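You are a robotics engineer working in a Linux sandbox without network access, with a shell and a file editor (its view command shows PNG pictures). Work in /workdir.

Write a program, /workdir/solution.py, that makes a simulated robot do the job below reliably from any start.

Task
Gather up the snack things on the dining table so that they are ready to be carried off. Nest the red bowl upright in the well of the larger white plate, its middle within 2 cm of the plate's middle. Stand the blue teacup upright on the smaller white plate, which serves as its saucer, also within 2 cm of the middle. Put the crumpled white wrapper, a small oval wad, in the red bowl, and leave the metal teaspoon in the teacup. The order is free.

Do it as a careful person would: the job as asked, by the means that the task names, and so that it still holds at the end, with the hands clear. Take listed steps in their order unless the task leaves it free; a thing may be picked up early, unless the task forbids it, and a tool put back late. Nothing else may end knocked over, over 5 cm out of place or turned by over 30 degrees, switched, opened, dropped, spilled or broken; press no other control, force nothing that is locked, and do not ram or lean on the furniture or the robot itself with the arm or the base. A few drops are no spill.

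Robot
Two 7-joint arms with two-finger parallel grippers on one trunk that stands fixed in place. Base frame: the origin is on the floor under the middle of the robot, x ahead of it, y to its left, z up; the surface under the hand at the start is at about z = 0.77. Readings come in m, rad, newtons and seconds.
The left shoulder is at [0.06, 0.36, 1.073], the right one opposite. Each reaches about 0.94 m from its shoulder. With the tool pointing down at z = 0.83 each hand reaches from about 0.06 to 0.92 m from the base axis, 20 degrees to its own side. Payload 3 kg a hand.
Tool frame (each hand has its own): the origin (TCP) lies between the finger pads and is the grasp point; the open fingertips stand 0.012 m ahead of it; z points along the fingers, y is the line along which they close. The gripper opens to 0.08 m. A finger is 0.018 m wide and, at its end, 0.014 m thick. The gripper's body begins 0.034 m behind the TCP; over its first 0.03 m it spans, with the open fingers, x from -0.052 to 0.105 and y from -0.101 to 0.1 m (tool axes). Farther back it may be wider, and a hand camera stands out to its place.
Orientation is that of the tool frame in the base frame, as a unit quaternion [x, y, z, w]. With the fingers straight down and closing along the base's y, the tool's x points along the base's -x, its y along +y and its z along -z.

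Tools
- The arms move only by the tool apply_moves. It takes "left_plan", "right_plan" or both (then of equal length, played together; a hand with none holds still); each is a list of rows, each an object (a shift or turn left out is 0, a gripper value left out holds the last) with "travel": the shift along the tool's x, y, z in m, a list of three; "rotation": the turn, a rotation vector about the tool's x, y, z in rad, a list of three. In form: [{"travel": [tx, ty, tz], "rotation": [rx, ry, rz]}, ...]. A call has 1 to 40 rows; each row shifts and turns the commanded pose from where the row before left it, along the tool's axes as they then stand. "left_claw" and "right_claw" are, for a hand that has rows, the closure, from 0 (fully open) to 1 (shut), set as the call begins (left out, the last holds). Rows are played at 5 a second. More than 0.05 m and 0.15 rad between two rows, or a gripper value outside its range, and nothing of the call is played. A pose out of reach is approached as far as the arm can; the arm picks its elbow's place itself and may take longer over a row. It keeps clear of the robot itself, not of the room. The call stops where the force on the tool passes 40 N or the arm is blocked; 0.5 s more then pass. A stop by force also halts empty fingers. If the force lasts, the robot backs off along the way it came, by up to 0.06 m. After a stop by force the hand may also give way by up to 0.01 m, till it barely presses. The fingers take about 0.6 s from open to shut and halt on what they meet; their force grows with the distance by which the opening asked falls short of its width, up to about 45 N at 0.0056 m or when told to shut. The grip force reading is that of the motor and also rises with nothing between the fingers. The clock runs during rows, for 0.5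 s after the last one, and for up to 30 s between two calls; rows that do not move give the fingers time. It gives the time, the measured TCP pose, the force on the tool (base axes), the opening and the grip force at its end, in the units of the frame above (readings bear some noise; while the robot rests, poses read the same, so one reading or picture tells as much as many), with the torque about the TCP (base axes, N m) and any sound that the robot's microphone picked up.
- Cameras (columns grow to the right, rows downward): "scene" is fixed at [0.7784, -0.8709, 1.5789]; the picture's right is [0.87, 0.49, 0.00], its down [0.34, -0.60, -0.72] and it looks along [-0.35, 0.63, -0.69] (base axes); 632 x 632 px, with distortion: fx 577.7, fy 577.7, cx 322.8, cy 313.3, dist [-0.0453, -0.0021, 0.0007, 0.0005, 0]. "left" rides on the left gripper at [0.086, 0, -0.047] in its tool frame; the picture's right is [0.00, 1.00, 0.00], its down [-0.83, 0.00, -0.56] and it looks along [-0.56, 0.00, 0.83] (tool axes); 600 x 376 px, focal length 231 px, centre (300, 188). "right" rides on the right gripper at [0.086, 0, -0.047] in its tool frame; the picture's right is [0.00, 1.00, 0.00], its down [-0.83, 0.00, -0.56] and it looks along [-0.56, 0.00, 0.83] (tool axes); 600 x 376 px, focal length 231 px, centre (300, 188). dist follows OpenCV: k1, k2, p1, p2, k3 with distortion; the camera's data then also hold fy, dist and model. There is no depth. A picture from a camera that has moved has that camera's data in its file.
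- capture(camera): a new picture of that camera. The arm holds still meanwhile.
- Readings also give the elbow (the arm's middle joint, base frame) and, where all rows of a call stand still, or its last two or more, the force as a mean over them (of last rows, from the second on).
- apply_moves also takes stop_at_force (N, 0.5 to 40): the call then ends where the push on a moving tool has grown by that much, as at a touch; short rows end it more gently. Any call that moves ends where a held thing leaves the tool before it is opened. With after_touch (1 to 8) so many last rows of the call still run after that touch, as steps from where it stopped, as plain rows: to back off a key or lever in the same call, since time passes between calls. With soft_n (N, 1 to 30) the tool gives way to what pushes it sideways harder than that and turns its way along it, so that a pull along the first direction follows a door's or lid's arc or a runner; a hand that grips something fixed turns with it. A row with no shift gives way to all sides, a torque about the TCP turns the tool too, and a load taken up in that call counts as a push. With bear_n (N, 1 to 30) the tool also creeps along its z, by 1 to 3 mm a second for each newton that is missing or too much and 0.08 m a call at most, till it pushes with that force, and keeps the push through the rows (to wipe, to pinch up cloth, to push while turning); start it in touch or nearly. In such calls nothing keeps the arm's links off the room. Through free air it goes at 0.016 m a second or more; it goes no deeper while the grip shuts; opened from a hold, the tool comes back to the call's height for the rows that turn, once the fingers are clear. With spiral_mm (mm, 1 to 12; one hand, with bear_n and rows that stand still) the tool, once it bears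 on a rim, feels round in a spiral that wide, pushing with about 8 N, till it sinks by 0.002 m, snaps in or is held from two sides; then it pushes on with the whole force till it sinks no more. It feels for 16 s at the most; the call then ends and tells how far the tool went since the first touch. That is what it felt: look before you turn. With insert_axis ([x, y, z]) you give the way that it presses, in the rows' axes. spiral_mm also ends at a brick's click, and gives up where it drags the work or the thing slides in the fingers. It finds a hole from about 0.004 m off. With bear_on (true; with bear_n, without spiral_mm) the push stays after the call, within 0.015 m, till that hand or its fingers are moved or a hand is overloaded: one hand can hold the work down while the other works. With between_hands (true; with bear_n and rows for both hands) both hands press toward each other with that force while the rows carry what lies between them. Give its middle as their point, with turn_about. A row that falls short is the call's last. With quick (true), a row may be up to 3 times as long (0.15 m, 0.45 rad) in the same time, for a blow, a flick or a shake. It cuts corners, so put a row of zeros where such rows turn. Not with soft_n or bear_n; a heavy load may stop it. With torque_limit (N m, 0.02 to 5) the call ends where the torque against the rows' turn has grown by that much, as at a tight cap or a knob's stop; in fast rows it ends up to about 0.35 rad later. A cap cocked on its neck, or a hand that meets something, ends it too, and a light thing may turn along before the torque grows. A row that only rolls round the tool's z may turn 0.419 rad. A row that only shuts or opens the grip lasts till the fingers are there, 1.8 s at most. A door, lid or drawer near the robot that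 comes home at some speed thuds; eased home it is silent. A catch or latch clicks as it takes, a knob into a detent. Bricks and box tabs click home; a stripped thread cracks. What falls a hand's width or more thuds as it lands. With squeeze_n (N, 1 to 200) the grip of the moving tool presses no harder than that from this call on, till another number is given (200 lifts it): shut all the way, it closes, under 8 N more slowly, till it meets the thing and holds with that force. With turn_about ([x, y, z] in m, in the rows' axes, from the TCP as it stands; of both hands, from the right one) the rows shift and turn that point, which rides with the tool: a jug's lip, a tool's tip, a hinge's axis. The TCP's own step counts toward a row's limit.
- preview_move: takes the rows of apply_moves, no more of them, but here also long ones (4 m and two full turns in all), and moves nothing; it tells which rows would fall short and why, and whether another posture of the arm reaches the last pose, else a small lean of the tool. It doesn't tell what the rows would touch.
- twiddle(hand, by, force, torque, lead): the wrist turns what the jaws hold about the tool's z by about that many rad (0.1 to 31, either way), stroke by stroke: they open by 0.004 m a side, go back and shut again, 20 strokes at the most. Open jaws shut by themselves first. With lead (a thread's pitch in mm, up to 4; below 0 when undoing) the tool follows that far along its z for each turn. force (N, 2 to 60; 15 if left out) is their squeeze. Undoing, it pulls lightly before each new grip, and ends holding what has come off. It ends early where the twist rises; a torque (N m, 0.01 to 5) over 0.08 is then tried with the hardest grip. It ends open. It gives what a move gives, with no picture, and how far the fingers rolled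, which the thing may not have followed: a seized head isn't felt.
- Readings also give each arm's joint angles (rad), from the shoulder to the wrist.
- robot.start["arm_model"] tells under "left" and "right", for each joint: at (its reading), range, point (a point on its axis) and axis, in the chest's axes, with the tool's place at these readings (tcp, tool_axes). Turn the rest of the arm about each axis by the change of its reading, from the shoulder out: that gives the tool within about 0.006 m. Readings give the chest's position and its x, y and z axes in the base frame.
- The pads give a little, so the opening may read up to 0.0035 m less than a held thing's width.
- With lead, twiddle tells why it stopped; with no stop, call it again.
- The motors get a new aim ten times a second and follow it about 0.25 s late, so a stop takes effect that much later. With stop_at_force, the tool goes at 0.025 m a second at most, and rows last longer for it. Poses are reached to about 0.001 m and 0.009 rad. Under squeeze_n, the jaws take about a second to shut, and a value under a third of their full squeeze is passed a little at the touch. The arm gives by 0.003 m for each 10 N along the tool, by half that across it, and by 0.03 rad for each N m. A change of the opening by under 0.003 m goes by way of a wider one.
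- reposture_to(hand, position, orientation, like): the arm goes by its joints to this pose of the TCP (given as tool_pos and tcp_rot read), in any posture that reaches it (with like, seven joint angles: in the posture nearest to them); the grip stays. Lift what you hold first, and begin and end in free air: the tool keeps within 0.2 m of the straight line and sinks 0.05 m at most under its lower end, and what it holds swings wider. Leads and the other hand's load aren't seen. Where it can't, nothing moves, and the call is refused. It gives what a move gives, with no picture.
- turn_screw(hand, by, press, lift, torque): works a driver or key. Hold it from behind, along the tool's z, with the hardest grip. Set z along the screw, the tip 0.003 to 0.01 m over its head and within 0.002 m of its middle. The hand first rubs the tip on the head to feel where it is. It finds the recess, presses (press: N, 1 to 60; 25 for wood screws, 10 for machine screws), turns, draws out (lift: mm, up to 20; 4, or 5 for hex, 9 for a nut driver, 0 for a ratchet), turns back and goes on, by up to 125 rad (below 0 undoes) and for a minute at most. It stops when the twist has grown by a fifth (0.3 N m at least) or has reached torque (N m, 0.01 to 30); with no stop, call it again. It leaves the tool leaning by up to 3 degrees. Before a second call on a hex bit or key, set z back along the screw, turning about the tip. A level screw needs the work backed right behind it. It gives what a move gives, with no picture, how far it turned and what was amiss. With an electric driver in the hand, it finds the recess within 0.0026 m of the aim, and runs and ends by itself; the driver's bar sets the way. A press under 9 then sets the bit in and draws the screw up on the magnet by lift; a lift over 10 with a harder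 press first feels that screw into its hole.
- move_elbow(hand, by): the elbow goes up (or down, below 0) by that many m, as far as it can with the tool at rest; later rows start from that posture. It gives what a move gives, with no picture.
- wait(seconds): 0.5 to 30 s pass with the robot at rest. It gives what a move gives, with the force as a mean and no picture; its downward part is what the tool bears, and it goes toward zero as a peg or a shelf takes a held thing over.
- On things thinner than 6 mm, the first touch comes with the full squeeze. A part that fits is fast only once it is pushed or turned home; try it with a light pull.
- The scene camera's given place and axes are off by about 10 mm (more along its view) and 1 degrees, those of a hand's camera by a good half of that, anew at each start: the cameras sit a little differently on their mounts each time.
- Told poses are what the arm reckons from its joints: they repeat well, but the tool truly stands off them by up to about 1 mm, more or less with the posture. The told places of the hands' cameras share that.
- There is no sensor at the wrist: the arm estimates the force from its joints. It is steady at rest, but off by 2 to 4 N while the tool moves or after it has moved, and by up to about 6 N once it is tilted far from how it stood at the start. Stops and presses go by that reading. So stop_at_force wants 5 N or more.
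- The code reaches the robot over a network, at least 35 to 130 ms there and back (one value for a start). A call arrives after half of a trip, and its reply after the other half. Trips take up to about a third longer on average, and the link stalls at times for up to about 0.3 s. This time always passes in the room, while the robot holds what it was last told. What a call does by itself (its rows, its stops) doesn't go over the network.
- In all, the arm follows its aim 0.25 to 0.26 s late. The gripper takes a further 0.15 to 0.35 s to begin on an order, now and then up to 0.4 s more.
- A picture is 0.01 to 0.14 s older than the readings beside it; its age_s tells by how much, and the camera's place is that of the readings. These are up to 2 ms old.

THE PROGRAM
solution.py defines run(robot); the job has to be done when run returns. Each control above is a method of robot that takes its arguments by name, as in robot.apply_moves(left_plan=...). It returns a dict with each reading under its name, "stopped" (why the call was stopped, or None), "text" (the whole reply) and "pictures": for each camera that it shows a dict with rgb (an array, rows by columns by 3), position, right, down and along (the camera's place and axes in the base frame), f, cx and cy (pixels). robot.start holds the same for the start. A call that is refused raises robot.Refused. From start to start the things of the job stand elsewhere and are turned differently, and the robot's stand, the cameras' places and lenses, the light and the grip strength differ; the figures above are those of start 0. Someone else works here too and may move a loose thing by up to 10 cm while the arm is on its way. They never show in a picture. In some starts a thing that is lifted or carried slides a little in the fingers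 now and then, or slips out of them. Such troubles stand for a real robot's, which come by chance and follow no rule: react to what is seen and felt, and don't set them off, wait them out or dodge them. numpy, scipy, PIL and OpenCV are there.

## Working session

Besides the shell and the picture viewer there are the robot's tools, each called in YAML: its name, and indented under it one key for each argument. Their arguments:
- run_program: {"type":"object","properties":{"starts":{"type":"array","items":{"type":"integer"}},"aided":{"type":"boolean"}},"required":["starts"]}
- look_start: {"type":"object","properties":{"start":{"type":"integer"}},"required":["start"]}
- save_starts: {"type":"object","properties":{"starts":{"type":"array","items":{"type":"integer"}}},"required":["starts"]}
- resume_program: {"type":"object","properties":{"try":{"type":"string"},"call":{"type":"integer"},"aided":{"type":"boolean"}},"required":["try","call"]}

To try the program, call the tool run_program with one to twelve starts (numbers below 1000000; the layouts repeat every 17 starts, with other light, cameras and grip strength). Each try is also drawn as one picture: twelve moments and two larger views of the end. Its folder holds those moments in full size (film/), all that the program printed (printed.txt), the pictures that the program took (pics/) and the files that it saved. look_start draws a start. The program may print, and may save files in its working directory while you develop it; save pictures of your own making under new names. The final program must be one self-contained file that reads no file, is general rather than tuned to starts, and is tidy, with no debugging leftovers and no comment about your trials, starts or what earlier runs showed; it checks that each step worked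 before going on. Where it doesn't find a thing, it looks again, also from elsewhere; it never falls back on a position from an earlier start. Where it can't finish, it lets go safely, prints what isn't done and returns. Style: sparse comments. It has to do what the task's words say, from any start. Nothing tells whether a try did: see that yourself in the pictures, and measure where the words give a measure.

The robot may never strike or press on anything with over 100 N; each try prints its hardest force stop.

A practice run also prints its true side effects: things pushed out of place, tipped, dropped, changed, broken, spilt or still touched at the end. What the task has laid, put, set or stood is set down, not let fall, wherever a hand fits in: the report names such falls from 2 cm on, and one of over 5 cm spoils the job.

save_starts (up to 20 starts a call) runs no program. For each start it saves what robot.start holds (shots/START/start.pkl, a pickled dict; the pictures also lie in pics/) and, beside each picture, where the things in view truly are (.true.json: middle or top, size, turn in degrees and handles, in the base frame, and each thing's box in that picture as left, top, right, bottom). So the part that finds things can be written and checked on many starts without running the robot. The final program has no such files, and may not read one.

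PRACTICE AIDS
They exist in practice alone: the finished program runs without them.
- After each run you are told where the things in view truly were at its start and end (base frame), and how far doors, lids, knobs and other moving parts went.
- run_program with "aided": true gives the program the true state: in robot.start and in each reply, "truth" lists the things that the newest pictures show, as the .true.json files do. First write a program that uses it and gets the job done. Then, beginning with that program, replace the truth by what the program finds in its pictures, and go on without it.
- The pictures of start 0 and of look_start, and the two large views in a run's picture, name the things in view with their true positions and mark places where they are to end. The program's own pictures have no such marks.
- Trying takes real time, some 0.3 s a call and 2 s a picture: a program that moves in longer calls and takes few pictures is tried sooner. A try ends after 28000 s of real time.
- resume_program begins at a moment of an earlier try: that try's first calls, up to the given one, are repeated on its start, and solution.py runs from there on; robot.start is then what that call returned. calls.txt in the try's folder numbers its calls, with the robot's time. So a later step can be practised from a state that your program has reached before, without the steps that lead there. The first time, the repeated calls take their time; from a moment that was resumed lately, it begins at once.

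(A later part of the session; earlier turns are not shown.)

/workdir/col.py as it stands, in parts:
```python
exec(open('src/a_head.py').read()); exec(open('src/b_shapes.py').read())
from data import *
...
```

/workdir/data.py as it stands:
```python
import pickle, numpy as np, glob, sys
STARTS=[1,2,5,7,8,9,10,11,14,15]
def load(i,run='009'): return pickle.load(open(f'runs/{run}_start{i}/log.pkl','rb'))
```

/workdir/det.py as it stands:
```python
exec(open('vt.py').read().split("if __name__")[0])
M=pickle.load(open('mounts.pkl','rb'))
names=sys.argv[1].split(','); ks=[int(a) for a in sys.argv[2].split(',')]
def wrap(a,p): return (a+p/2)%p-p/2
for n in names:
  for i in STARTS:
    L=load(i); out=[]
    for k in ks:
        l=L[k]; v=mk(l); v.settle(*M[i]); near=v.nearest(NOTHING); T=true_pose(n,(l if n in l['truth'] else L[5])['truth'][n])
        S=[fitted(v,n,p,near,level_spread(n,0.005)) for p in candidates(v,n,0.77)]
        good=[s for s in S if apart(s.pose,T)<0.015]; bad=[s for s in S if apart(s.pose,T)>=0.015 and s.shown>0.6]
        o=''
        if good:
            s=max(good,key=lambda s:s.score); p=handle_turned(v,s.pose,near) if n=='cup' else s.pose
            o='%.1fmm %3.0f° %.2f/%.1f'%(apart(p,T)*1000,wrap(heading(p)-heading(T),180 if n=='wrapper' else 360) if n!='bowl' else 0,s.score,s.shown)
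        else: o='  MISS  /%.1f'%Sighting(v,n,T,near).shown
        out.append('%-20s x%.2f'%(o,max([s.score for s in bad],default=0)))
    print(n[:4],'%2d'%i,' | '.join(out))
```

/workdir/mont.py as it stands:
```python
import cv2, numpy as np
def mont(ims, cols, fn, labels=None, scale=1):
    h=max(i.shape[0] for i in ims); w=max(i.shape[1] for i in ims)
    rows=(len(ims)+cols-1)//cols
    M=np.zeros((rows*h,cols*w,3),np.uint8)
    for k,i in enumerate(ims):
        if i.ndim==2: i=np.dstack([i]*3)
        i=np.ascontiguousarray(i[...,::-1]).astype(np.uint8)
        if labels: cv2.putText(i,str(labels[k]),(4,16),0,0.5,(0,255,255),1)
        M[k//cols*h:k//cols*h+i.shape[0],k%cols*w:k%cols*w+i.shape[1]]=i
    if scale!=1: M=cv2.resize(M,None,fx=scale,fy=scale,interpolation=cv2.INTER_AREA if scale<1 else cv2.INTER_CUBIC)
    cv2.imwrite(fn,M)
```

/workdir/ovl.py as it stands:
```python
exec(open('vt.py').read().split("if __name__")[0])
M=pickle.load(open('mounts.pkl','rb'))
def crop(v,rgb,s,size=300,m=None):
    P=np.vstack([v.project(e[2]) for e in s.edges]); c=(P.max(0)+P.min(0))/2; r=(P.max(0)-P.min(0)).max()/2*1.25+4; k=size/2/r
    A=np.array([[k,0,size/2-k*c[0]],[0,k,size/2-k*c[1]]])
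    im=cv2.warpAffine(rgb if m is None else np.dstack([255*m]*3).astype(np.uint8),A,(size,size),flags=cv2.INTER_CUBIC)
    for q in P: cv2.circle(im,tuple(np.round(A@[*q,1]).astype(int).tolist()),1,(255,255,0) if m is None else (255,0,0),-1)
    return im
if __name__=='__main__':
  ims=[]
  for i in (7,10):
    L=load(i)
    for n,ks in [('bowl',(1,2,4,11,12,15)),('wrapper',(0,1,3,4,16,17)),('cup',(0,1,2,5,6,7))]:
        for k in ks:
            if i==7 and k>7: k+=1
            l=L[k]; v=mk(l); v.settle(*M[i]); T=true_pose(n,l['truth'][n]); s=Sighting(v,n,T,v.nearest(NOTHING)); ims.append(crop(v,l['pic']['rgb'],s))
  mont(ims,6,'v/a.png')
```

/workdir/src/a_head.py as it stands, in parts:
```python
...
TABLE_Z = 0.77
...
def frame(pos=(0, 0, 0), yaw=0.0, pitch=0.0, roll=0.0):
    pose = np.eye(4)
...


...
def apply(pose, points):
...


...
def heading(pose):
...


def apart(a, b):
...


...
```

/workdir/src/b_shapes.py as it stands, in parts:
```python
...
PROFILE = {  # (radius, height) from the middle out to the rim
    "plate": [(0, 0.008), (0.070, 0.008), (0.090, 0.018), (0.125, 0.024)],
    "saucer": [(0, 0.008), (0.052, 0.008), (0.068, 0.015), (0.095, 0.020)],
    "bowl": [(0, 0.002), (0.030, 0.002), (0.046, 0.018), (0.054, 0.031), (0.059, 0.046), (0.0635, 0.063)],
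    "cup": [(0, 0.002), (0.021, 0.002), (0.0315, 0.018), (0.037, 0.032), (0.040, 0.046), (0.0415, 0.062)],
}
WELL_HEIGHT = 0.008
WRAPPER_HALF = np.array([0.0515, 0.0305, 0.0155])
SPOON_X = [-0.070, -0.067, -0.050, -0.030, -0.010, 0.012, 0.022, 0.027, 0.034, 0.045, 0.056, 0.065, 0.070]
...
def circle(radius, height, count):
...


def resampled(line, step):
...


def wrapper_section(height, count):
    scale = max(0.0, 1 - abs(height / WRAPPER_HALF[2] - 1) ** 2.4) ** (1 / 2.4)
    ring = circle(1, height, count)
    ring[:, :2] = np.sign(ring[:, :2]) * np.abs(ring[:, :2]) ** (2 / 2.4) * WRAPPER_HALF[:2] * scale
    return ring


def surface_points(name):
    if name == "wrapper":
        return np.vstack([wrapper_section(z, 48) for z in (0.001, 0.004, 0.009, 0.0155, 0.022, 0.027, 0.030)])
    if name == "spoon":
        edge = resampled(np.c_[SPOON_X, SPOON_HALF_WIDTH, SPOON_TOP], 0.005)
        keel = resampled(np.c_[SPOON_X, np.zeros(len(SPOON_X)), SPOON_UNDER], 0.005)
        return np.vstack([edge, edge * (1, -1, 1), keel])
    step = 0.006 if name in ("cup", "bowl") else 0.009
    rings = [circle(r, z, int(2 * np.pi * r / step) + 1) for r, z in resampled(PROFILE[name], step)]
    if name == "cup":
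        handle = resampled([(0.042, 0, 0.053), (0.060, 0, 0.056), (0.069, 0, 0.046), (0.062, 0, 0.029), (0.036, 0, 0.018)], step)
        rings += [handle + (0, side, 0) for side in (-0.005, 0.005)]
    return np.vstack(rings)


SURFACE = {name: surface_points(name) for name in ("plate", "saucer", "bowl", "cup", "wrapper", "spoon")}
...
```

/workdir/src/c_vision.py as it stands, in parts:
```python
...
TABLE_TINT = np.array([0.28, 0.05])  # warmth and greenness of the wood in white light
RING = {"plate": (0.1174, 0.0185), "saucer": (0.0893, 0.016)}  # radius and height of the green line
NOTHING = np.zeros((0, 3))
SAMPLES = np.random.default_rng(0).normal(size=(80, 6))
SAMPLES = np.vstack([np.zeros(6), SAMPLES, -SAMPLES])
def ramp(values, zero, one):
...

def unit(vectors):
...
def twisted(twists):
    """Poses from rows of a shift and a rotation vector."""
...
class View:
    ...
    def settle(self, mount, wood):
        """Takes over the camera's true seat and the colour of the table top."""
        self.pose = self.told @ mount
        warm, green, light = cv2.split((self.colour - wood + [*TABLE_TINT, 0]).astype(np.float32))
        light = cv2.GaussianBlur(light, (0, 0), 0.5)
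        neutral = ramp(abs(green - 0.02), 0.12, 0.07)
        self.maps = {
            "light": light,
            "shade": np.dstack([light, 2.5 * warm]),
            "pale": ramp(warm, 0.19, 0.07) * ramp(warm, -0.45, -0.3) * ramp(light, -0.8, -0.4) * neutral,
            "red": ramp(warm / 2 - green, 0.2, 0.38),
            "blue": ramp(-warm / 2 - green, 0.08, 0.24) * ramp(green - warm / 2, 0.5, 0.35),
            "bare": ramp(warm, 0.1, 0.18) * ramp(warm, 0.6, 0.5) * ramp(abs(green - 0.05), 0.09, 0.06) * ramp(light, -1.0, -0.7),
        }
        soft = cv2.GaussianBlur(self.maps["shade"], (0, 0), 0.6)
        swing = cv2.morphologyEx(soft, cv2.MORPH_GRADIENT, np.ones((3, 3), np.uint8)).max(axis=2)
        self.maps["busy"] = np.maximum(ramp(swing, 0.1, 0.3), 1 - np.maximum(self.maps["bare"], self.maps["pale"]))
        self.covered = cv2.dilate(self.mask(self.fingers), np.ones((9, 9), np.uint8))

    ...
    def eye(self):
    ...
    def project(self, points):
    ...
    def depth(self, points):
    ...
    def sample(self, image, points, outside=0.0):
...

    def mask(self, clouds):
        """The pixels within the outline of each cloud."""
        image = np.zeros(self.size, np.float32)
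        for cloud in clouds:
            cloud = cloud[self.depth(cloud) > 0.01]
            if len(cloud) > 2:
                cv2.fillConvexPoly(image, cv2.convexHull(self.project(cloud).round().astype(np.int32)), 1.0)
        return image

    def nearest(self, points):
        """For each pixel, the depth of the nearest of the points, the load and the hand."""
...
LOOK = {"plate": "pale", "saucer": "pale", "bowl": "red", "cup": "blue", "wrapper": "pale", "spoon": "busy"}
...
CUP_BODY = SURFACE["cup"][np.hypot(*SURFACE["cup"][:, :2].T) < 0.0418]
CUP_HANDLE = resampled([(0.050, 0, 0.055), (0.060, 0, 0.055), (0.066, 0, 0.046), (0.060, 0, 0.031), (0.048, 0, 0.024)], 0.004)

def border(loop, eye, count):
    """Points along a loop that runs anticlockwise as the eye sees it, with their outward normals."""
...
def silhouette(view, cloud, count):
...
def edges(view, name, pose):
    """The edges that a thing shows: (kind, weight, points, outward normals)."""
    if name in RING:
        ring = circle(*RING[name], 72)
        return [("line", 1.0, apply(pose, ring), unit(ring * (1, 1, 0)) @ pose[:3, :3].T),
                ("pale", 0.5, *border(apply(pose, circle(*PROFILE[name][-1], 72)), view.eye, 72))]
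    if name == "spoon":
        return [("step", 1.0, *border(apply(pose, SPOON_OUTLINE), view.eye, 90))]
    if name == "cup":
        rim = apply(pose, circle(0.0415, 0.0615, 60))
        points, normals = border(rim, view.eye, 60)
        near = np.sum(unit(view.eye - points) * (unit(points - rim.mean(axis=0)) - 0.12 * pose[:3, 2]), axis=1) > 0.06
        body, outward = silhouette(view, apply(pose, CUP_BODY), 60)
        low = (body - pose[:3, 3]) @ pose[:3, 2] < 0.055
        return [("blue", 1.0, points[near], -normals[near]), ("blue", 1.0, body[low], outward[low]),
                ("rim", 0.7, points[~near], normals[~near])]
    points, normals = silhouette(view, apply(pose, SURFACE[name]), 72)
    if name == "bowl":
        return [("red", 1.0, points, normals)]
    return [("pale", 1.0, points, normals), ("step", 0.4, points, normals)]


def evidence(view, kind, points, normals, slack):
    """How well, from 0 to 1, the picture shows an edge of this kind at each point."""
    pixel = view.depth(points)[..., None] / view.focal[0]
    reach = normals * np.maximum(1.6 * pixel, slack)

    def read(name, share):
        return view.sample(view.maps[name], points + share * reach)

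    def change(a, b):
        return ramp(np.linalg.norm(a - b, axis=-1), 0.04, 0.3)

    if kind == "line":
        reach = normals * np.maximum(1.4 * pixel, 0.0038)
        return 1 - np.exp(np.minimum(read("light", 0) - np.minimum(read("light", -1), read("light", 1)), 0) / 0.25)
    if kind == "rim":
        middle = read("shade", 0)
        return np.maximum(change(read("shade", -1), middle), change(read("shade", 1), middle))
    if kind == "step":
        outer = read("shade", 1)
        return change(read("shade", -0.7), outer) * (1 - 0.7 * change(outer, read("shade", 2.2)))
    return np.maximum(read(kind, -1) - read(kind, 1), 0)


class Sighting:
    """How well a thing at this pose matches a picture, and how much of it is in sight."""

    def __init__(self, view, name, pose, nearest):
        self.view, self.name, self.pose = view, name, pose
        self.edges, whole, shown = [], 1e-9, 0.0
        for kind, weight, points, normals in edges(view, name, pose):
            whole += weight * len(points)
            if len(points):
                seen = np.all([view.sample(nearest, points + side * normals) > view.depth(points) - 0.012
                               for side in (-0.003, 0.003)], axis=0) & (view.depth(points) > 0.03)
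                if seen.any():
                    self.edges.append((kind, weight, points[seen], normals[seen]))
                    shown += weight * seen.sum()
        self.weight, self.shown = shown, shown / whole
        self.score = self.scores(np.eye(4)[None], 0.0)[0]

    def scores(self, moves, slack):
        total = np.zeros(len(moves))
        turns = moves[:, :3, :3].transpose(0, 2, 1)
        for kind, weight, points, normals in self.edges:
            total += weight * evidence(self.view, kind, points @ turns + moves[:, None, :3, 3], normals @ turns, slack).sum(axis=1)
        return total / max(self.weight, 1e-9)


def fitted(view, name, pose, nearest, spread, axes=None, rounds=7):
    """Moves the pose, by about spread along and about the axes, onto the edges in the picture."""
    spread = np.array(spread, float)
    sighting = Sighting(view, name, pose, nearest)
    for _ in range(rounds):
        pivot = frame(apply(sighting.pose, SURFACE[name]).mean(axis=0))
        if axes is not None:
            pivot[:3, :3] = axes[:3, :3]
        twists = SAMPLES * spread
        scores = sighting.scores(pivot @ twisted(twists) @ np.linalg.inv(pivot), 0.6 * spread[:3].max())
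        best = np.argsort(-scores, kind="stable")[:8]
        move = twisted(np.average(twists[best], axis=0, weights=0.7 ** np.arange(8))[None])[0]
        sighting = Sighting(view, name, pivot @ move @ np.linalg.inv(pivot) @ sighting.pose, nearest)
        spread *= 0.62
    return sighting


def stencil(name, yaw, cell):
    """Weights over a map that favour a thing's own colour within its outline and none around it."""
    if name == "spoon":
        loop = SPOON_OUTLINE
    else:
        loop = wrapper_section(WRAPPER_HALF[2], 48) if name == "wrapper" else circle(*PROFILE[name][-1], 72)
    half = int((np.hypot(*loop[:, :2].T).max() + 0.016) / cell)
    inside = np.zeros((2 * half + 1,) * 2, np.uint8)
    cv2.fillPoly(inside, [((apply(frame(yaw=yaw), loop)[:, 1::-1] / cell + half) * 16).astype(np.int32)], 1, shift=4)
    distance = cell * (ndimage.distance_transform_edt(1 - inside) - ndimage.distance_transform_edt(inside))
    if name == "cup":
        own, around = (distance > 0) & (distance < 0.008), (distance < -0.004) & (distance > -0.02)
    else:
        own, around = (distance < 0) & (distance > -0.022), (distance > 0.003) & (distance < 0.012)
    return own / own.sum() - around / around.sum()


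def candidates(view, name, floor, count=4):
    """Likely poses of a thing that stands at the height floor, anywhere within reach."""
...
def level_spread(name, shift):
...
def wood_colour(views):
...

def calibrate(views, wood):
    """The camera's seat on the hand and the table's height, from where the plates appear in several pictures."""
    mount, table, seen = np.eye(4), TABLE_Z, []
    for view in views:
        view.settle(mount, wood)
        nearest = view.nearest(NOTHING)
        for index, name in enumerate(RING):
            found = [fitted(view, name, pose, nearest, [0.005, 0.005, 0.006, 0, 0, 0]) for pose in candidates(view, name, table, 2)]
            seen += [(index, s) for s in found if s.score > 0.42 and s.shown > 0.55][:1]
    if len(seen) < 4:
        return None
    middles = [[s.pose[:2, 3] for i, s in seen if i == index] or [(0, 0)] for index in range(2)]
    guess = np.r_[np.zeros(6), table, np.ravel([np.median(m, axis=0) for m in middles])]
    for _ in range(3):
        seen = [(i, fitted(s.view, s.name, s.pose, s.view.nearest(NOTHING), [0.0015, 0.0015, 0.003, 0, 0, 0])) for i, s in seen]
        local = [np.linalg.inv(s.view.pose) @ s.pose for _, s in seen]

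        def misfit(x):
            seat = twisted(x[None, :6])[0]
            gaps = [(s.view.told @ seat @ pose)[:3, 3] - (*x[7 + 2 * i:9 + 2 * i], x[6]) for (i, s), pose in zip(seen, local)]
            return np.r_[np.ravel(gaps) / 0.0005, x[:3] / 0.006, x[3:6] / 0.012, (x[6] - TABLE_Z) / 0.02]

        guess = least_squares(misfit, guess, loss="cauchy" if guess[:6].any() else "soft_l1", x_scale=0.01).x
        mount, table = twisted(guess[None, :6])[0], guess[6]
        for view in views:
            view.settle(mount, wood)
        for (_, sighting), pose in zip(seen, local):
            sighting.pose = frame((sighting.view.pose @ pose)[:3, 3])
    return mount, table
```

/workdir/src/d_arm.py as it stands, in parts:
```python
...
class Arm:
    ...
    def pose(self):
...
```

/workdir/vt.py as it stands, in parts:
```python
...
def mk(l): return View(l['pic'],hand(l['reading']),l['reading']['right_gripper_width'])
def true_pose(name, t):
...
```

View /workdir/v/a.png

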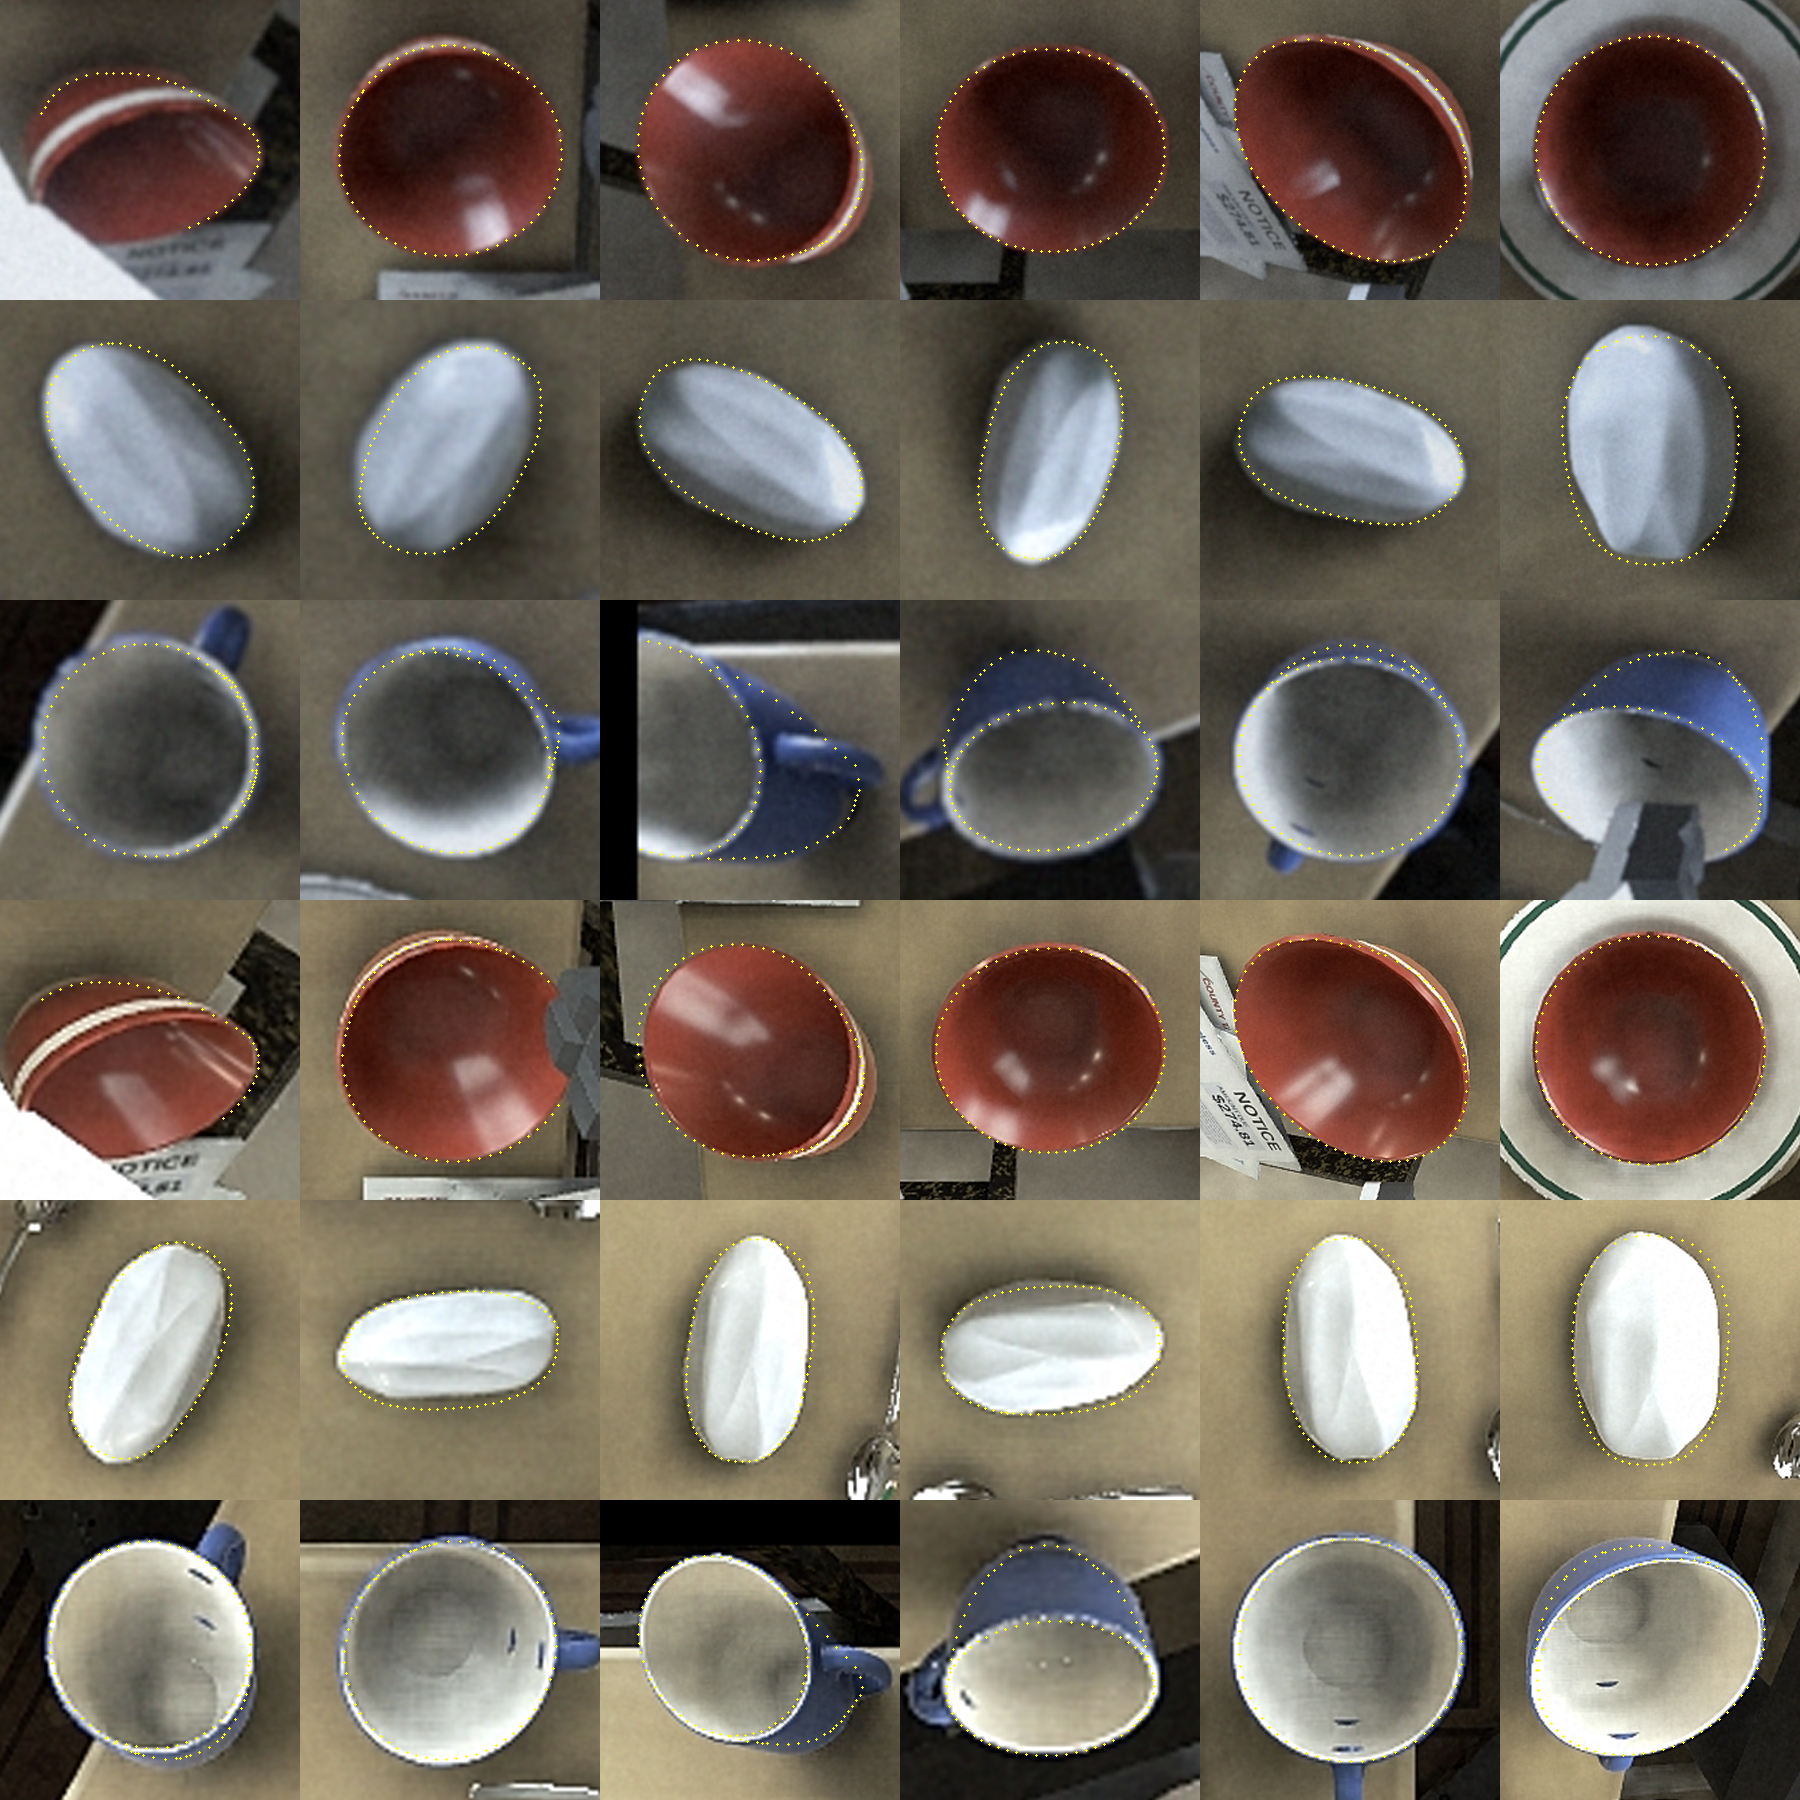

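```bash
cd /workdir; cat > shp.py <<'E'
exec(open('vt.py').read().split("if __name__")[0])
from scipy.optimize import minimize
M=pickle.load(open('mounts.pkl','rb'))
D={n:[] for n in ('bowl','cup','wrapper')}
for i in STARTS:
    L=[l for l in load(i) if l['cam']=='right']
    for k,l in enumerate(L):
        if l['reading']['right_grasp_force']>3 or (k>5 and k%2): continue
        v=mk(l); v.settle(*M[i]); near=v.nearest(NOTHING); v.maps={a:v.maps[a] for a in ('red','blue','pale')}; v.colour=None
        for n in D:
            if n in l['truth'] and l['truth'][n]['foot_top_z'][0]<0.772 and l['truth'][n]['tilt']<2:
                T=true_pose(n,l['truth'][n]); p,nn=silhouette(v,apply(T,SURFACE[n]),40)
                if len(p) and (v.sample(near,p)>0.02).mean()>0.95 and v.depth(p).max()<0.5: D[n].append((v,T))
print({n:len(d) for n,d in D.items()})
def score(n,cloud,kind):
    t=[]
    for v,T in D[n]:
        p,nn=silhouette(v,apply(T,cloud),50)
        if n=='cup':
            low=p[:,2]-T[2,3]<0.055
            if low.sum()<10: continue
            p,nn=p[low],nn[low]
        t.append(evidence(v,kind,p,nn,0).mean())
    return np.mean(t)
def lathe(prof): return np.vstack([circle(r,z,48) for r,z in resampled(prof,0.006)])
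for n,kind in (('bowl','red'),('cup','blue')):
    P=np.array(PROFILE[n][1:]); x=np.zeros(len(P)); f=lambda x:score(n,lathe(P+np.c_[x,0*x]),kind); b=f(x); print(n,b)
    for st in (0.002,0.002,0.001,0.001,0.0005):
        for j in range(len(x)):
            for s in (st,-st):
                y=x.copy(); y[j]+=s; c=f(y)
                if c>b: b,x=c,y; break
    print(n,b,((P+np.c_[x,0*x])*1000).tolist())
def wr(x):
    a,b,p,zm,top,q=x[:6]; out=[]
    for z in np.linspace(0.0005,top-0.0005,9):
        u=(z-zm)/((top-zm) if z>zm else zm); s=max(0,1-abs(u)**q)**(1/q); r=circle(1,z,40); r[:,:2]=np.sign(r[:,:2])*abs(r[:,:2])**(2/p)*[a,b]*s; out.append(r)
    return apply(frame((x[7],x[8],0),x[6]),np.vstack(out))
x=np.array([0.0515,0.0305,2.4,0.0155,0.031,2.4,0,0,0]); sc=np.array([.002,.002,.2,.002,.002,.3,2,.001,.001]); f=lambda x:score('wrapper',wr(x),'pale'); b=f(x); print(b)
for st in (1,1,1,.5,.5):
    for j in range(len(x)):
        for s in (st,-st):
            y=x.copy(); y[j]+=s*sc[j]; c=f(y)
            if c>b: b,x=c,y; break
print(b,x.round(4).tolist())
E
time python shp.py
```

```text
{'bowl': 22, 'cup': 51, 'wrapper': 76}
bowl 0.44251004
bowl 0.69227403 [[30.0, 2.0], [44.0, 18.0], [51.0, 31.0], [59.0, 46.0], [66.0, 63.0]]
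cup 0.33715066
cup 0.70999366 [[16.5, 2.0], [32.5, 18.0], [37.0, 32.0], [40.0, 46.0], [48.0, 62.0]]
0.6036112
0.78524065 [0.0535, 0.0315, 2.2, 0.0085, 0.026, 2.7, 3.0, 0.0015, 0.0005]
real	0m5.337s
user	0m5.186s
sys	0m0.344s
```

```bash
cd /workdir; python - <<'E'
s=open('src/b_shapes.py').read()
s=s.replace('''    scale = max(0.0, 1 - abs(height / WRAPPER_HALF[2] - 1) ** 2.4) ** (1 / 2.4)
    ring = circle(1, height, count)
    ring[:, :2] = np.sign(ring[:, :2]) * np.abs(ring[:, :2]) ** (2 / 2.4) * WRAPPER_HALF[:2] * scale
    return ring
''','''    scale = np.interp(height, [0, 0.003, 0.009, 0.0155, 0.021, 0.026, 0.030], [0.6, 0.88, 1, 0.97, 0.83, 0.56, 0.2])
    ring = circle(1, height, count)
    ring[:, :2] = np.sign(ring[:, :2]) * np.abs(ring[:, :2]) ** 0.9 * WRAPPER_HALF[:2] * scale
    return ring
''').replace("(0.001, 0.004, 0.009, 0.0155, 0.022, 0.027, 0.030)","(0, 0.003, 0.009, 0.0155, 0.021, 0.026, 0.030)").replace("[0.0515, 0.0305, 0.0155]","[0.053, 0.031, 0.0155]")
open('src/b_shapes.py','w').write(s)
s=open('src/c_vision.py').read()
a=s.index('    if name == "cup":\n        rim = '); b=s.index('def evidence')
s=s[:a]+'''    if name == "cup":
        rim = apply(pose, circle(0.042, 0.0615, 60))
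        body, outward = silhouette(view, apply(pose, CUP_BODY), 60)
        wide = cKDTree(view.project(rim)).query(view.project(body))[0] > 4
        wide &= (body - pose[:3, 3]) @ pose[:3, 2] < 0.05
        points, normals = border(rim, view.eye, 60)
        near = np.sum(unit(view.eye - points) * unit(points - rim.mean(axis=0)), axis=1) > 0.25
        return [("blue", 1.0, points[near], -normals[near]), ("blue", 1.0, body[wide], outward[wide]),
                ("rim", 0.8, points[~near], normals[~near])]
    if name == "bowl":
        return [("red", 1.0, *silhouette(view, apply(pose, BOWL_BODY), 72))]
    points, normals = silhouette(view, apply(pose, SURFACE[name]), 72)
    return [("pale", 1.0, points, normals), ("step", 0.4, points, normals)]


'''+s[b:]
s=s.replace('CUP_HANDLE =','BOWL_BODY = np.vstack([SURFACE["bowl"], circle(0.0655, 0.063, 72)])\nCUP_HANDLE =')
s=s.replace('''        middle = read("shade", 0)
        return np.maximum(change(read("shade", -1), middle), change(read("shade", 1), middle))
''','''        drop = read("shade", -0.8) - np.minimum(read("shade", 0.4), read("shade", 1.2))
        return ramp(drop.max(axis=-1), 0.04, 0.4) * (0.5 + 0.5 * read("ground", -0.8))
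''').replace('''(1 - 0.7 * change(outer, read("shade", 2.2)))''','''(1 - 0.7 * change(outer, read("shade", 2.2))) * (0.4 + 0.6 * read("ground", 2.2))''')
s=s.replace('''        self.maps["busy"] = np.maximum(ramp(swing, 0.1, 0.3), 1 - np.maximum(self.maps["bare"], self.maps["pale"]))
''','''        self.maps["ground"] = np.minimum(self.maps["bare"] + self.maps["pale"], 1)
        self.maps["busy"] = np.maximum(ramp(swing, 0.1, 0.3), 1 - self.maps["ground"])
''').replace("reach = normals * np.maximum(1.6 * pixel, slack)","reach = normals * np.maximum(1.6 * pixel, max(slack, 0.0025 if kind in LOOK.values() else 0.001))")
a=s.index('class Sighting'); b=s.index('def stencil')
s=s[:a]+'''class Sighting:
    """How well a thing at this pose matches some pictures, and how much of it is in sight.

    Each of the sights is a view with the depth of whatever may hide the thing there.
    """

    def __init__(self, sights, name, pose):
        self.sights, self.name, self.pose = sights, name, pose
        self.edges, self.weight, self.shown = [], 1e-9, 0.0
        for view, nearest in sights:
            parts = [part for part in edges(view, name, pose) if len(part[2])]
            whole = sum(weight * len(points) for _, weight, points, _ in parts)
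            for kind, weight, points, normals in parts:
                depth = view.depth(points)
                seen = np.all([view.sample(nearest, points + side * normals) > depth - 0.012 for side in (-0.003, 0.003)], axis=0)
                seen &= (depth > 0.03) & (depth < 0.7)
                if seen.any():
                    self.edges.append((view, kind, weight, points[seen], normals[seen]))
                    self.weight += weight * seen.sum()
                    self.shown += weight * seen.sum() / whole
        self.score = self.scores(np.eye(4)[None], 0.0)[0]

    def scores(self, moves, slack):
        total = np.zeros(len(moves))
        turns = moves[:, :3, :3].transpose(0, 2, 1)
        for view, kind, weight, points, normals in self.edges:
            total += weight * evidence(view, kind, points @ turns + moves[:, None, :3, 3], normals @ turns, slack).sum(axis=1)
        return total / self.weight


def fitted(sights, name, pose, spread, axes=None, rounds=7):
    """Moves the pose, by about spread along and about the axes, onto the edges in the pictures."""
    spread = np.array(spread, float)
    sighting = Sighting(sights, name, pose)
    for _ in range(rounds):
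        pivot = frame(apply(sighting.pose, SURFACE[name]).mean(axis=0))
        if axes is not None:
            pivot[:3, :3] = axes[:3, :3]
        twists = SAMPLES * spread
        scores = sighting.scores(pivot @ twisted(twists) @ np.linalg.inv(pivot), 0.6 * spread[:3].max())
        best = np.argsort(-scores, kind="stable")[:8]
        move = twisted(np.average(twists[best], axis=0, weights=0.7 ** np.arange(8))[None])[0]
        sighting = Sighting(sights, name, pivot @ move @ np.linalg.inv(pivot) @ sighting.pose)
        spread *= 0.62
    return sighting


'''+s[b:]
s=s.replace('''        nearest = view.nearest(NOTHING)
        for index''','''        sights = [(view, view.nearest(NOTHING))]
        for index''').replace("fitted(view, name, pose, nearest, [0.005","fitted(sights, name, pose, [0.005").replace("fitted(s.view, s.name, s.pose, s.view.nearest(NOTHING), [","fitted(s.sights, s.name, s.pose, [").replace("s.view.","s.sights[0][0].").replace("sighting.view.","sighting.sights[0][0].")
open('src/c_vision.py','w').write(s)
s=open('det.py').read()
s=s.replace("fitted(v,n,p,near,","fitted([(v,near)],n,p,").replace("Sighting(v,n,T,near)","Sighting([(v,near)],n,T)"); open('det.py','w').write(s)
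s=open('ovl.py').read()
s=s.replace("v.project(e[2])","v.project(e[3])").replace("Sighting(v,n,T,v.nearest(NOTHING))","Sighting([(v,v.nearest(NOTHING))],n,T)"); open('ovl.py','w').write(s)
E
cat > multi.py <<'E'
exec(open('vt.py').read().split("if __name__")[0])
M=pickle.load(open('mounts.pkl','rb'))
def wrap(a,p): return (a+p/2)%p-p/2
for i in STARTS:
    L=load(i); vs=[mk(l) for l in L[:6]]; things={}; out=[]; t0=time.time()
    for v in vs: v.settle(*M[i])
    for n in ('plate','saucer','bowl','cup','wrapper','spoon'):
        pts=np.vstack([NOTHING]+[apply(p,SURFACE[k]) for k,p in things.items()])
        S=[(v,v.nearest(pts)) for v in vs]; T=true_pose(n,L[5]['truth'][n])
        C=[Sighting(S,n,fitted([s],n,p,level_spread(n,0.005),rounds=4).pose) for s in S for p in candidates(s[0],n,0.77,3)]
        C.sort(key=lambda s:-s.score*min(1,s.shown/2.5))
        b=fitted(S,n,C[0].pose,level_spread(n,0.003)); things[n]=b.pose
        bad=max([s.score for s in C if apart(s.pose,T)>0.02 and s.shown>1.5],default=0)
        out.append('%s %.1f %2.0f° %.2f x%.2f'%(n[:3],apart(b.pose,T)*1000,wrap(heading(b.pose)-heading(T),180 if n=='wrapper' else 360) if n in('wrapper','spoon') else 0,b.score,bad))
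    print(i,' | '.join(out),round(time.time()-t0,1))
E
python multi.py
```

```text
1 pla 1.4  0° 0.83 x0.09 | sau 0.7  0° 0.72 x0.14 | bow 1.8  0° 0.67 x0.07 | cup 2.0  0° 0.77 x0.14 | wra 3.7  3° 0.82 x0.44 | spo 2.0 -1° 0.76 x0.61 7.7
2 pla 0.2  0° 0.89 x0.11 | sau 0.7  0° 0.87 x0.16 | bow 2.2  0° 0.72 x0.09 | cup 1.6  0° 0.75 x0.15 | wra 1.0  3° 0.84 x0.48 | spo 0.9 -0° 0.79 x0.49 7.5
5 pla 1.3  0° 0.79 x0.12 | sau 1.6  0° 0.90 x0.15 | bow 2.6  0° 0.72 x0.08 | cup 1.9  0° 0.74 x0.12 | wra 0.8  2° 0.77 x0.46 | spo 1.5 -1° 0.84 x0.49 7.7
7 pla 0.3  0° 0.78 x0.10 | sau 0.5  0° 0.54 x0.11 | bow 0.3  0° 0.68 x0.11 | cup 1.5  0° 0.75 x0.13 | wra 0.7  3° 0.67 x0.37 | spo 1.4 -0° 0.72 x0.45 7.5
8 pla 1.4  0° 0.67 x0.09 | sau 0.6  0° 0.74 x0.18 | bow 2.6  0° 0.61 x0.11 | cup 2.8  0° 0.77 x0.19 | wra 3.9  2° 0.81 x0.40 | spo 2.4 -0° 0.64 x0.65 7.2
9 pla 1.3  0° 0.86 x0.12 | sau 1.4  0° 0.94 x0.15 | bow 1.3  0° 0.72 x0.05 | cup 1.1  0° 0.82 x0.17 | wra 2.3  2° 0.81 x0.48 | spo 1.6  1° 0.86 x0.47 7.4
10 pla 2.1  0° 0.75 x0.11 | sau 0.5  0° 0.80 x0.17 | bow 3.6  0° 0.71 x0.07 | cup 1.4  0° 0.78 x0.14 | wra 0.8  3° 0.88 x0.41 | spo 1.4 -0° 0.77 x0.56 7.4
11 pla 1.6  0° 0.78 x0.10 | sau 0.9  0° 0.79 x0.16 | bow 2.5  0° 0.69 x0.14 | cup 1.2  0° 0.80 x0.16 | wra 0.8  2° 0.79 x0.45 | spo 0.6 -1° 0.78 x0.53 7.6
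14 pla 0.7  0° 0.83 x0.14 | sau 0.9  0° 0.91 x0.16 | bow 1.3  0° 0.76 x0.11 | cup 1.2  0° 0.78 x0.13 | wra 2.6  4° 0.88 x0.47 | spo 1.8  1° 0.78 x0.43 7.4
15 pla 0.2  0° 0.82 x0.09 | sau 1.1  0° 0.79 x0.14 | bow 1.4  0° 0.70 x0.10 | cup 2.4  0° 0.70 x0.13 | wra 1.5  2° 0.80 x0.48 | spo 0.8 -1° 0.84 x0.47 7.7
```

```bash
cd /workdir; cat > gold.py <<'E'
exec(open('vt.py').read().split("if __name__")[0])
from scipy.optimize import minimize
M=pickle.load(open('mounts.pkl','rb')); G={}
def vec(m): return np.r_[m[:3,3],Rotation.from_matrix(m[:3,:3]).as_rotvec()]
def bundle(vs,mount,w,x0,rounds=4):
    x=np.r_[vec(mount),x0]
    for it in range(rounds):
        obs=[]
        for v in vs:
            v.settle(twisted(x[None,:6])[0],w); near=v.nearest(getattr(v,'others',NOTHING))
            for j,n in enumerate(RING):
                c=np.r_[x[7+2*j:9+2*j],x[6]]; ring=circle(*RING[n],90); nr=unit(ring*(1,1,0)); P=ring+c
                off=np.linspace(-1,1,21)*[0.005,0.003,0.002,0.002][it]
                e=evidence(v,'line',P+off[:,None,None]*nr,nr[None],0); wgt=e**6+1e-12
                P2=P+nr*((off@wgt)/wgt.sum(0))[:,None]
                ok=(e.max(0)>0.45)&(v.sample(near,P+0.004*nr)>v.depth(P)-0.012)&(v.sample(near,P-0.004*nr)>v.depth(P)-0.012)&(v.depth(P)<0.6)
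                if ok.sum()>15: obs.append((v,j,n,unit((P2[ok]-v.eye)@v.pose[:3,:3])))
        def res(x):
            m=twisted(x[None,:6])[0]; r=[]
            for v,j,n,rays in obs:
                p=v.told@m; d=rays@p[:3,:3].T; t=(x[6]+RING[n][1]-p[2,3])/d[:,2]; h=p[:2,3]+d[:,:2]*t[:,None]
                r.append((np.hypot(*(h-x[7+2*j:9+2*j]).T)-RING[n][0])/t*abs(d[:,2])**0.5*231)
            return np.concatenate(r)
        o=least_squares(res,x,loss='soft_l1',f_scale=0.3,x_scale=0.01); x=o.x
    return x,np.median(abs(o.fun)),len(obs)
for i in STARTS:
    L=[l for l in load(i) if l['cam']=='right']; m,w=M[i]
    vs=[mk(l) for l in L]
    x0=np.r_[0.77,np.ravel([true_pose(n,L[5]['truth'][n])[:2,3] for n in RING])]
    g,r,k=bundle(vs,m,w,x0); s,r2,k2=bundle(vs[:6],m,w,x0)
    print(i,'gold',g[:6]*1000,g[6].round(4),round(r,2),k,'| old-gold',(vec(m)-g[:6])*1000,'| six-gold',(s[:7]-g[:7])*1000,round(r2,2),k2)
    G[i]=(twisted(g[None,:6])[0],w)
pickle.dump(G,open('gold.pkl','wb'))
E
python gold.py
```

```text
1 gold [ -3.91   2.68   9.35 -11.66  -3.6    1.45] 0.7707 0.13 37 | old-gold [-0.36  0.26 -0.18  0.65  0.63  0.3 ] | six-gold [ 0.08  0.35 -0.16  1.01 -0.25 -0.34 -0.26] 0.1 10
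2 gold [-1.   -1.17  1.89 -2.34  3.27 -3.28] 0.7718 0.15 37 | old-gold [-0.5   0.17  2.21  1.5   0.95 -0.39] | six-gold [ 0.04 -0.38  0.89  0.03  0.05 -0.24 -1.12] 0.1 11
5 gold [ 0.59 -2.54  2.11 -1.34 -5.26  2.3 ] 0.7707 0.16 33 | old-gold [-0.06  0.85  0.73  2.04 -0.05  0.21] | six-gold [ 0.22 -0.02  0.11 -0.01 -0.29  0.13 -0.42] 0.13 10
7 gold [ 3.89  0.91 -6.99 -4.15 -1.87  6.02] 0.7706 0.16 43 | old-gold [-0.51  0.06  0.43  0.6   0.53  0.71] | six-gold [ 0.45 -0.68  0.04 -1.28 -0.63  0.78 -0.11] 0.14 11
8 gold [ 4.11  0.64 -5.32 -5.67  6.01 -2.49] 0.7703 0.12 31 | old-gold [-0.43 -1.77  3.17 -3.21  0.99 -0.07] | six-gold [ 0.54  0.16  0.02  0.34 -1.08  0.72 -0.28] 0.08 10
9 gold [ 5.01  2.37  8.52 -2.23 -2.43 -8.75] 0.7716 0.14 35 | old-gold [-0.21  1.05  0.92  2.61  0.36  0.53] | six-gold [ 0.07  0.12 -0.21  0.26 -0.11  0.24 -0.02] 0.1 10
10 gold [-4.34  3.58 -3.91 -2.51 12.91  4.09] 0.7705 0.12 31 | old-gold [-1.08  0.11  2.91  1.65  2.54 -0.04] | six-gold [ 0.23 -0.29  0.08 -0.59 -0.38  0.17 -0.25] 0.1 10
11 gold [ 2.38  2.26 -7.43 12.22 -3.13  1.06] 0.7709 0.13 36 | old-gold [-0.47 -0.78  2.76 -0.76  1.15 -0.05] | six-gold [-0.13 -0.61  0.54 -0.93  0.48 -0.1  -0.78] 0.09 10
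14 gold [  5.97   4.07   6.64   1.67 -11.19   4.49] 0.771 0.15 33 | old-gold [-1.06 -1.79  1.84 -3.53  2.56 -1.03] | six-gold [-0.51 -0.31  0.48 -0.38  1.41 -0.17 -0.37] 0.11 10
15 gold [ 3.87 -0.9   4.15 10.45 11.6  -8.2 ] 0.771 0.13 34 | old-gold [-0.45  0.19  1.49  0.92  0.68 -0.71] | six-gold [ 0.17  0.03 -0.21 -0.14 -0.31 -0.15 -0.11] 0.08 10
```

```bash
cd /workdir; python - <<'E'
s=open('src/c_vision.py').read()
s=s.replace('(0.1174, 0.0185), "saucer": (0.0893, 0.016)','(0.1174, 0.019), "saucer": (0.0893, 0.0165)')
a=s.index('def calibrate')
s=s[:a]+'''def line_rays(sight, name, middle):
    """Rays, in the camera's frame, to the green line of a plate that stands near middle."""
    view, nearest = sight
    ring = circle(*RING[name], 90)
    points, outward = ring + middle, unit(ring * (1, 1, 0))
    offsets = np.linspace(-0.003, 0.003, 21)
    strength = evidence(view, "line", points + offsets[:, None, None] * outward, outward, 0.0)
    weights = strength ** 6 + 1e-12
    good = (strength.max(axis=0) > 0.4) & view.shows(nearest, points, outward)
    points = points + outward * (offsets @ weights / weights.sum(axis=0))[:, None]
    return unit(points[good] - view.eye) @ view.pose[:3, :3]


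def calibrate(views, wood):
    """The camera's seat on the hand and the table's height, from the plates' lines in several pictures."""
    seen = []
    for view in views:
        view.settle(np.eye(4), wood)
        sight = view, view.nearest(NOTHING)
        for name in RING:
            found = [fitted([sight], name, pose, [0.005, 0.005, 0.006, 0, 0, 0]) for pose in candidates(view, name, TABLE_Z, 2)]
            seen += [(sight, name, s.pose[:3, 3]) for s in found if s.score > 0.36 and s.shown > 0.5][:1]
    if len(seen) < 5:
        return None
    names = sorted({name for _, name, _ in seen})
    middles = [np.median([middle[:2] for _, n, middle in seen if n == name], axis=0) for name in names]
    guess = np.r_[np.zeros(6), TABLE_Z, np.ravel(middles)]

    def middle_of(name, x):
        return np.r_[x[7:].reshape(-1, 2)[names.index(name)], x[6]]

    def misfit(x):
        gaps = [x[:3] / 0.006, x[3:6] / 0.012]
        for ((view, _), name, _), bundle in zip(seen, rays):
            pose, middle = view.told @ twisted(x[None, :6])[0], middle_of(name, x)
            ways = bundle @ pose[:3, :3].T
            length = (middle[2] + RING[name][1] - pose[2, 3]) / ways[:, 2]
            radius = np.hypot(*(pose[:2, 3] + ways[:, :2] * length[:, None] - middle[:2]).T)
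            gaps.append((radius - RING[name][0]) / length * np.sqrt(abs(ways[:, 2])) * view.focal[0] / 0.3)
        return np.concatenate(gaps)

    for _ in range(3):
        rays = [line_rays(*item) for item in seen]
        guess = least_squares(misfit, guess, loss="soft_l1", x_scale=0.01).x
        seen = [(sight, name, middle_of(name, guess)) for sight, name, _ in seen]
        for view in views:
            view.settle(twisted(guess[None, :6])[0], wood)
    plausible = abs(guess[:3]).max() < 0.025 and abs(guess[3:6]).max() < 0.05 and np.median(abs(misfit(guess))) < 1.2
    return (twisted(guess[None, :6])[0], guess[6]) if plausible else None


'''
s=s.replace('''                depth = view.depth(points)
                seen = np.all([view.sample(nearest, points + side * normals) > depth - 0.012 for side in (-0.003, 0.003)], axis=0)
                seen &= (depth > 0.03) & (depth < 0.7)
''','''                seen = view.shows(nearest, points, normals)
''').replace('''    def mask(self, clouds):''','''    def shows(self, nearest, points, normals):
        """Which points of an edge are in the picture and not hidden."""
        depth = self.depth(points)
        clear = [self.sample(nearest, points + side * normals) > depth - 0.012 for side in (-0.003, 0.003)]
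        return clear[0] & clear[1] & (depth > 0.03) & (depth < 0.7)

    def mask(self, clouds):''')
open('src/c_vision.py','w').write(s)
E
cat > cal.py <<'E'
exec(open('vt.py').read().split("if __name__")[0])
M={}; G=pickle.load(open('gold.pkl','rb'))
for i in STARTS:
    L=load(i); vs=[mk(l) for l in L[:6]]; w=wood_colour(vs); t0=time.time()
    m,t=calibrate(vs,w); M[i]=(m,w); d=np.linalg.inv(G[i][0])@m; print(i,d[:3,3]*1000,Rotation.from_matrix(d[:3,:3]).as_rotvec()*1000,round(t,4),round(time.time()-t0,1))
pickle.dump(M,open('mounts.pkl','wb'))
E
python cal.py
cat > fp.py <<'E'
exec(open('ovl.py').read().split("if __name__")[0])
ims=[];lab=[]
for i in STARTS:
    L=load(i); R=[]
    for k,l in enumerate(L[:6]):
        v=mk(l); v.settle(*M[i]); S=[(v,v.nearest(NOTHING))]; T=true_pose('spoon',L[5]['truth']['spoon'])
        for p in candidates(v,'spoon',0.77):
            s=fitted(S,'spoon',p,level_spread('spoon',0.005))
            if apart(s.pose,T)>0.02 and s.shown>0.6: R.append((s.score,k,s))
    for sc,k,s in sorted(R,key=lambda r:-r[0])[:3]: ims.append(crop(s.sights[0][0],L[k]['pic']['rgb'],s,200)); lab.append('%d %d %.2f %s'%(i,k,sc,s.pose[:2,3]))
mont(ims,10,'v/a.png',lab)
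E
python fp.py
```

```text
1 [ 0.06  0.36 -0.14] [ 1.02 -0.21 -0.33] 0.7699 1.1
2 [-0.02 -0.69  1.08] [-0.61  0.17 -0.76] 0.77 1.1
5 [ 0.21 -0.26  0.21] [-0.56 -0.23 -0.47] 0.7697 1.0
7 [ 0.95 -0.69 -0.17] [-1.08 -1.92  0.19] 0.7699 1.1
8 [0.45 0.23 0.12] [ 0.55 -0.88  0.68] 0.7695 1.0
9 [ 0.08 -0.07 -0.15] [-0.21 -0.11 -0.1 ] 0.771 1.1
10 [ 0.19 -0.39  0.16] [-0.78 -0.28 -0.07] 0.7697 1.0
11 [-0.13 -0.79  0.6 ] [-1.36  0.51 -0.38] 0.7695 1.0
14 [-0.42 -1.08  0.65] [-2.18  1.23 -0.84] 0.7699 1.0
15 [ 0.16  0.05 -0.21] [-0.08 -0.3  -0.12] 0.7704 1.0Traceback (most recent call last):
  File "/workdir/fp.py", line 1, in <module>
    exec(open('ovl.py').read().split("if __name__")[0])
    ~~~~^^^^^^^^^^^^^^^^^^^^^^^^^^^^^^^^^^^^^^^^^^^^^^^
  File "<string>", line 1
    exec(open('vt.py').read().split("
                                    ^
SyntaxError: unterminated string literal (detected at line 1)
```

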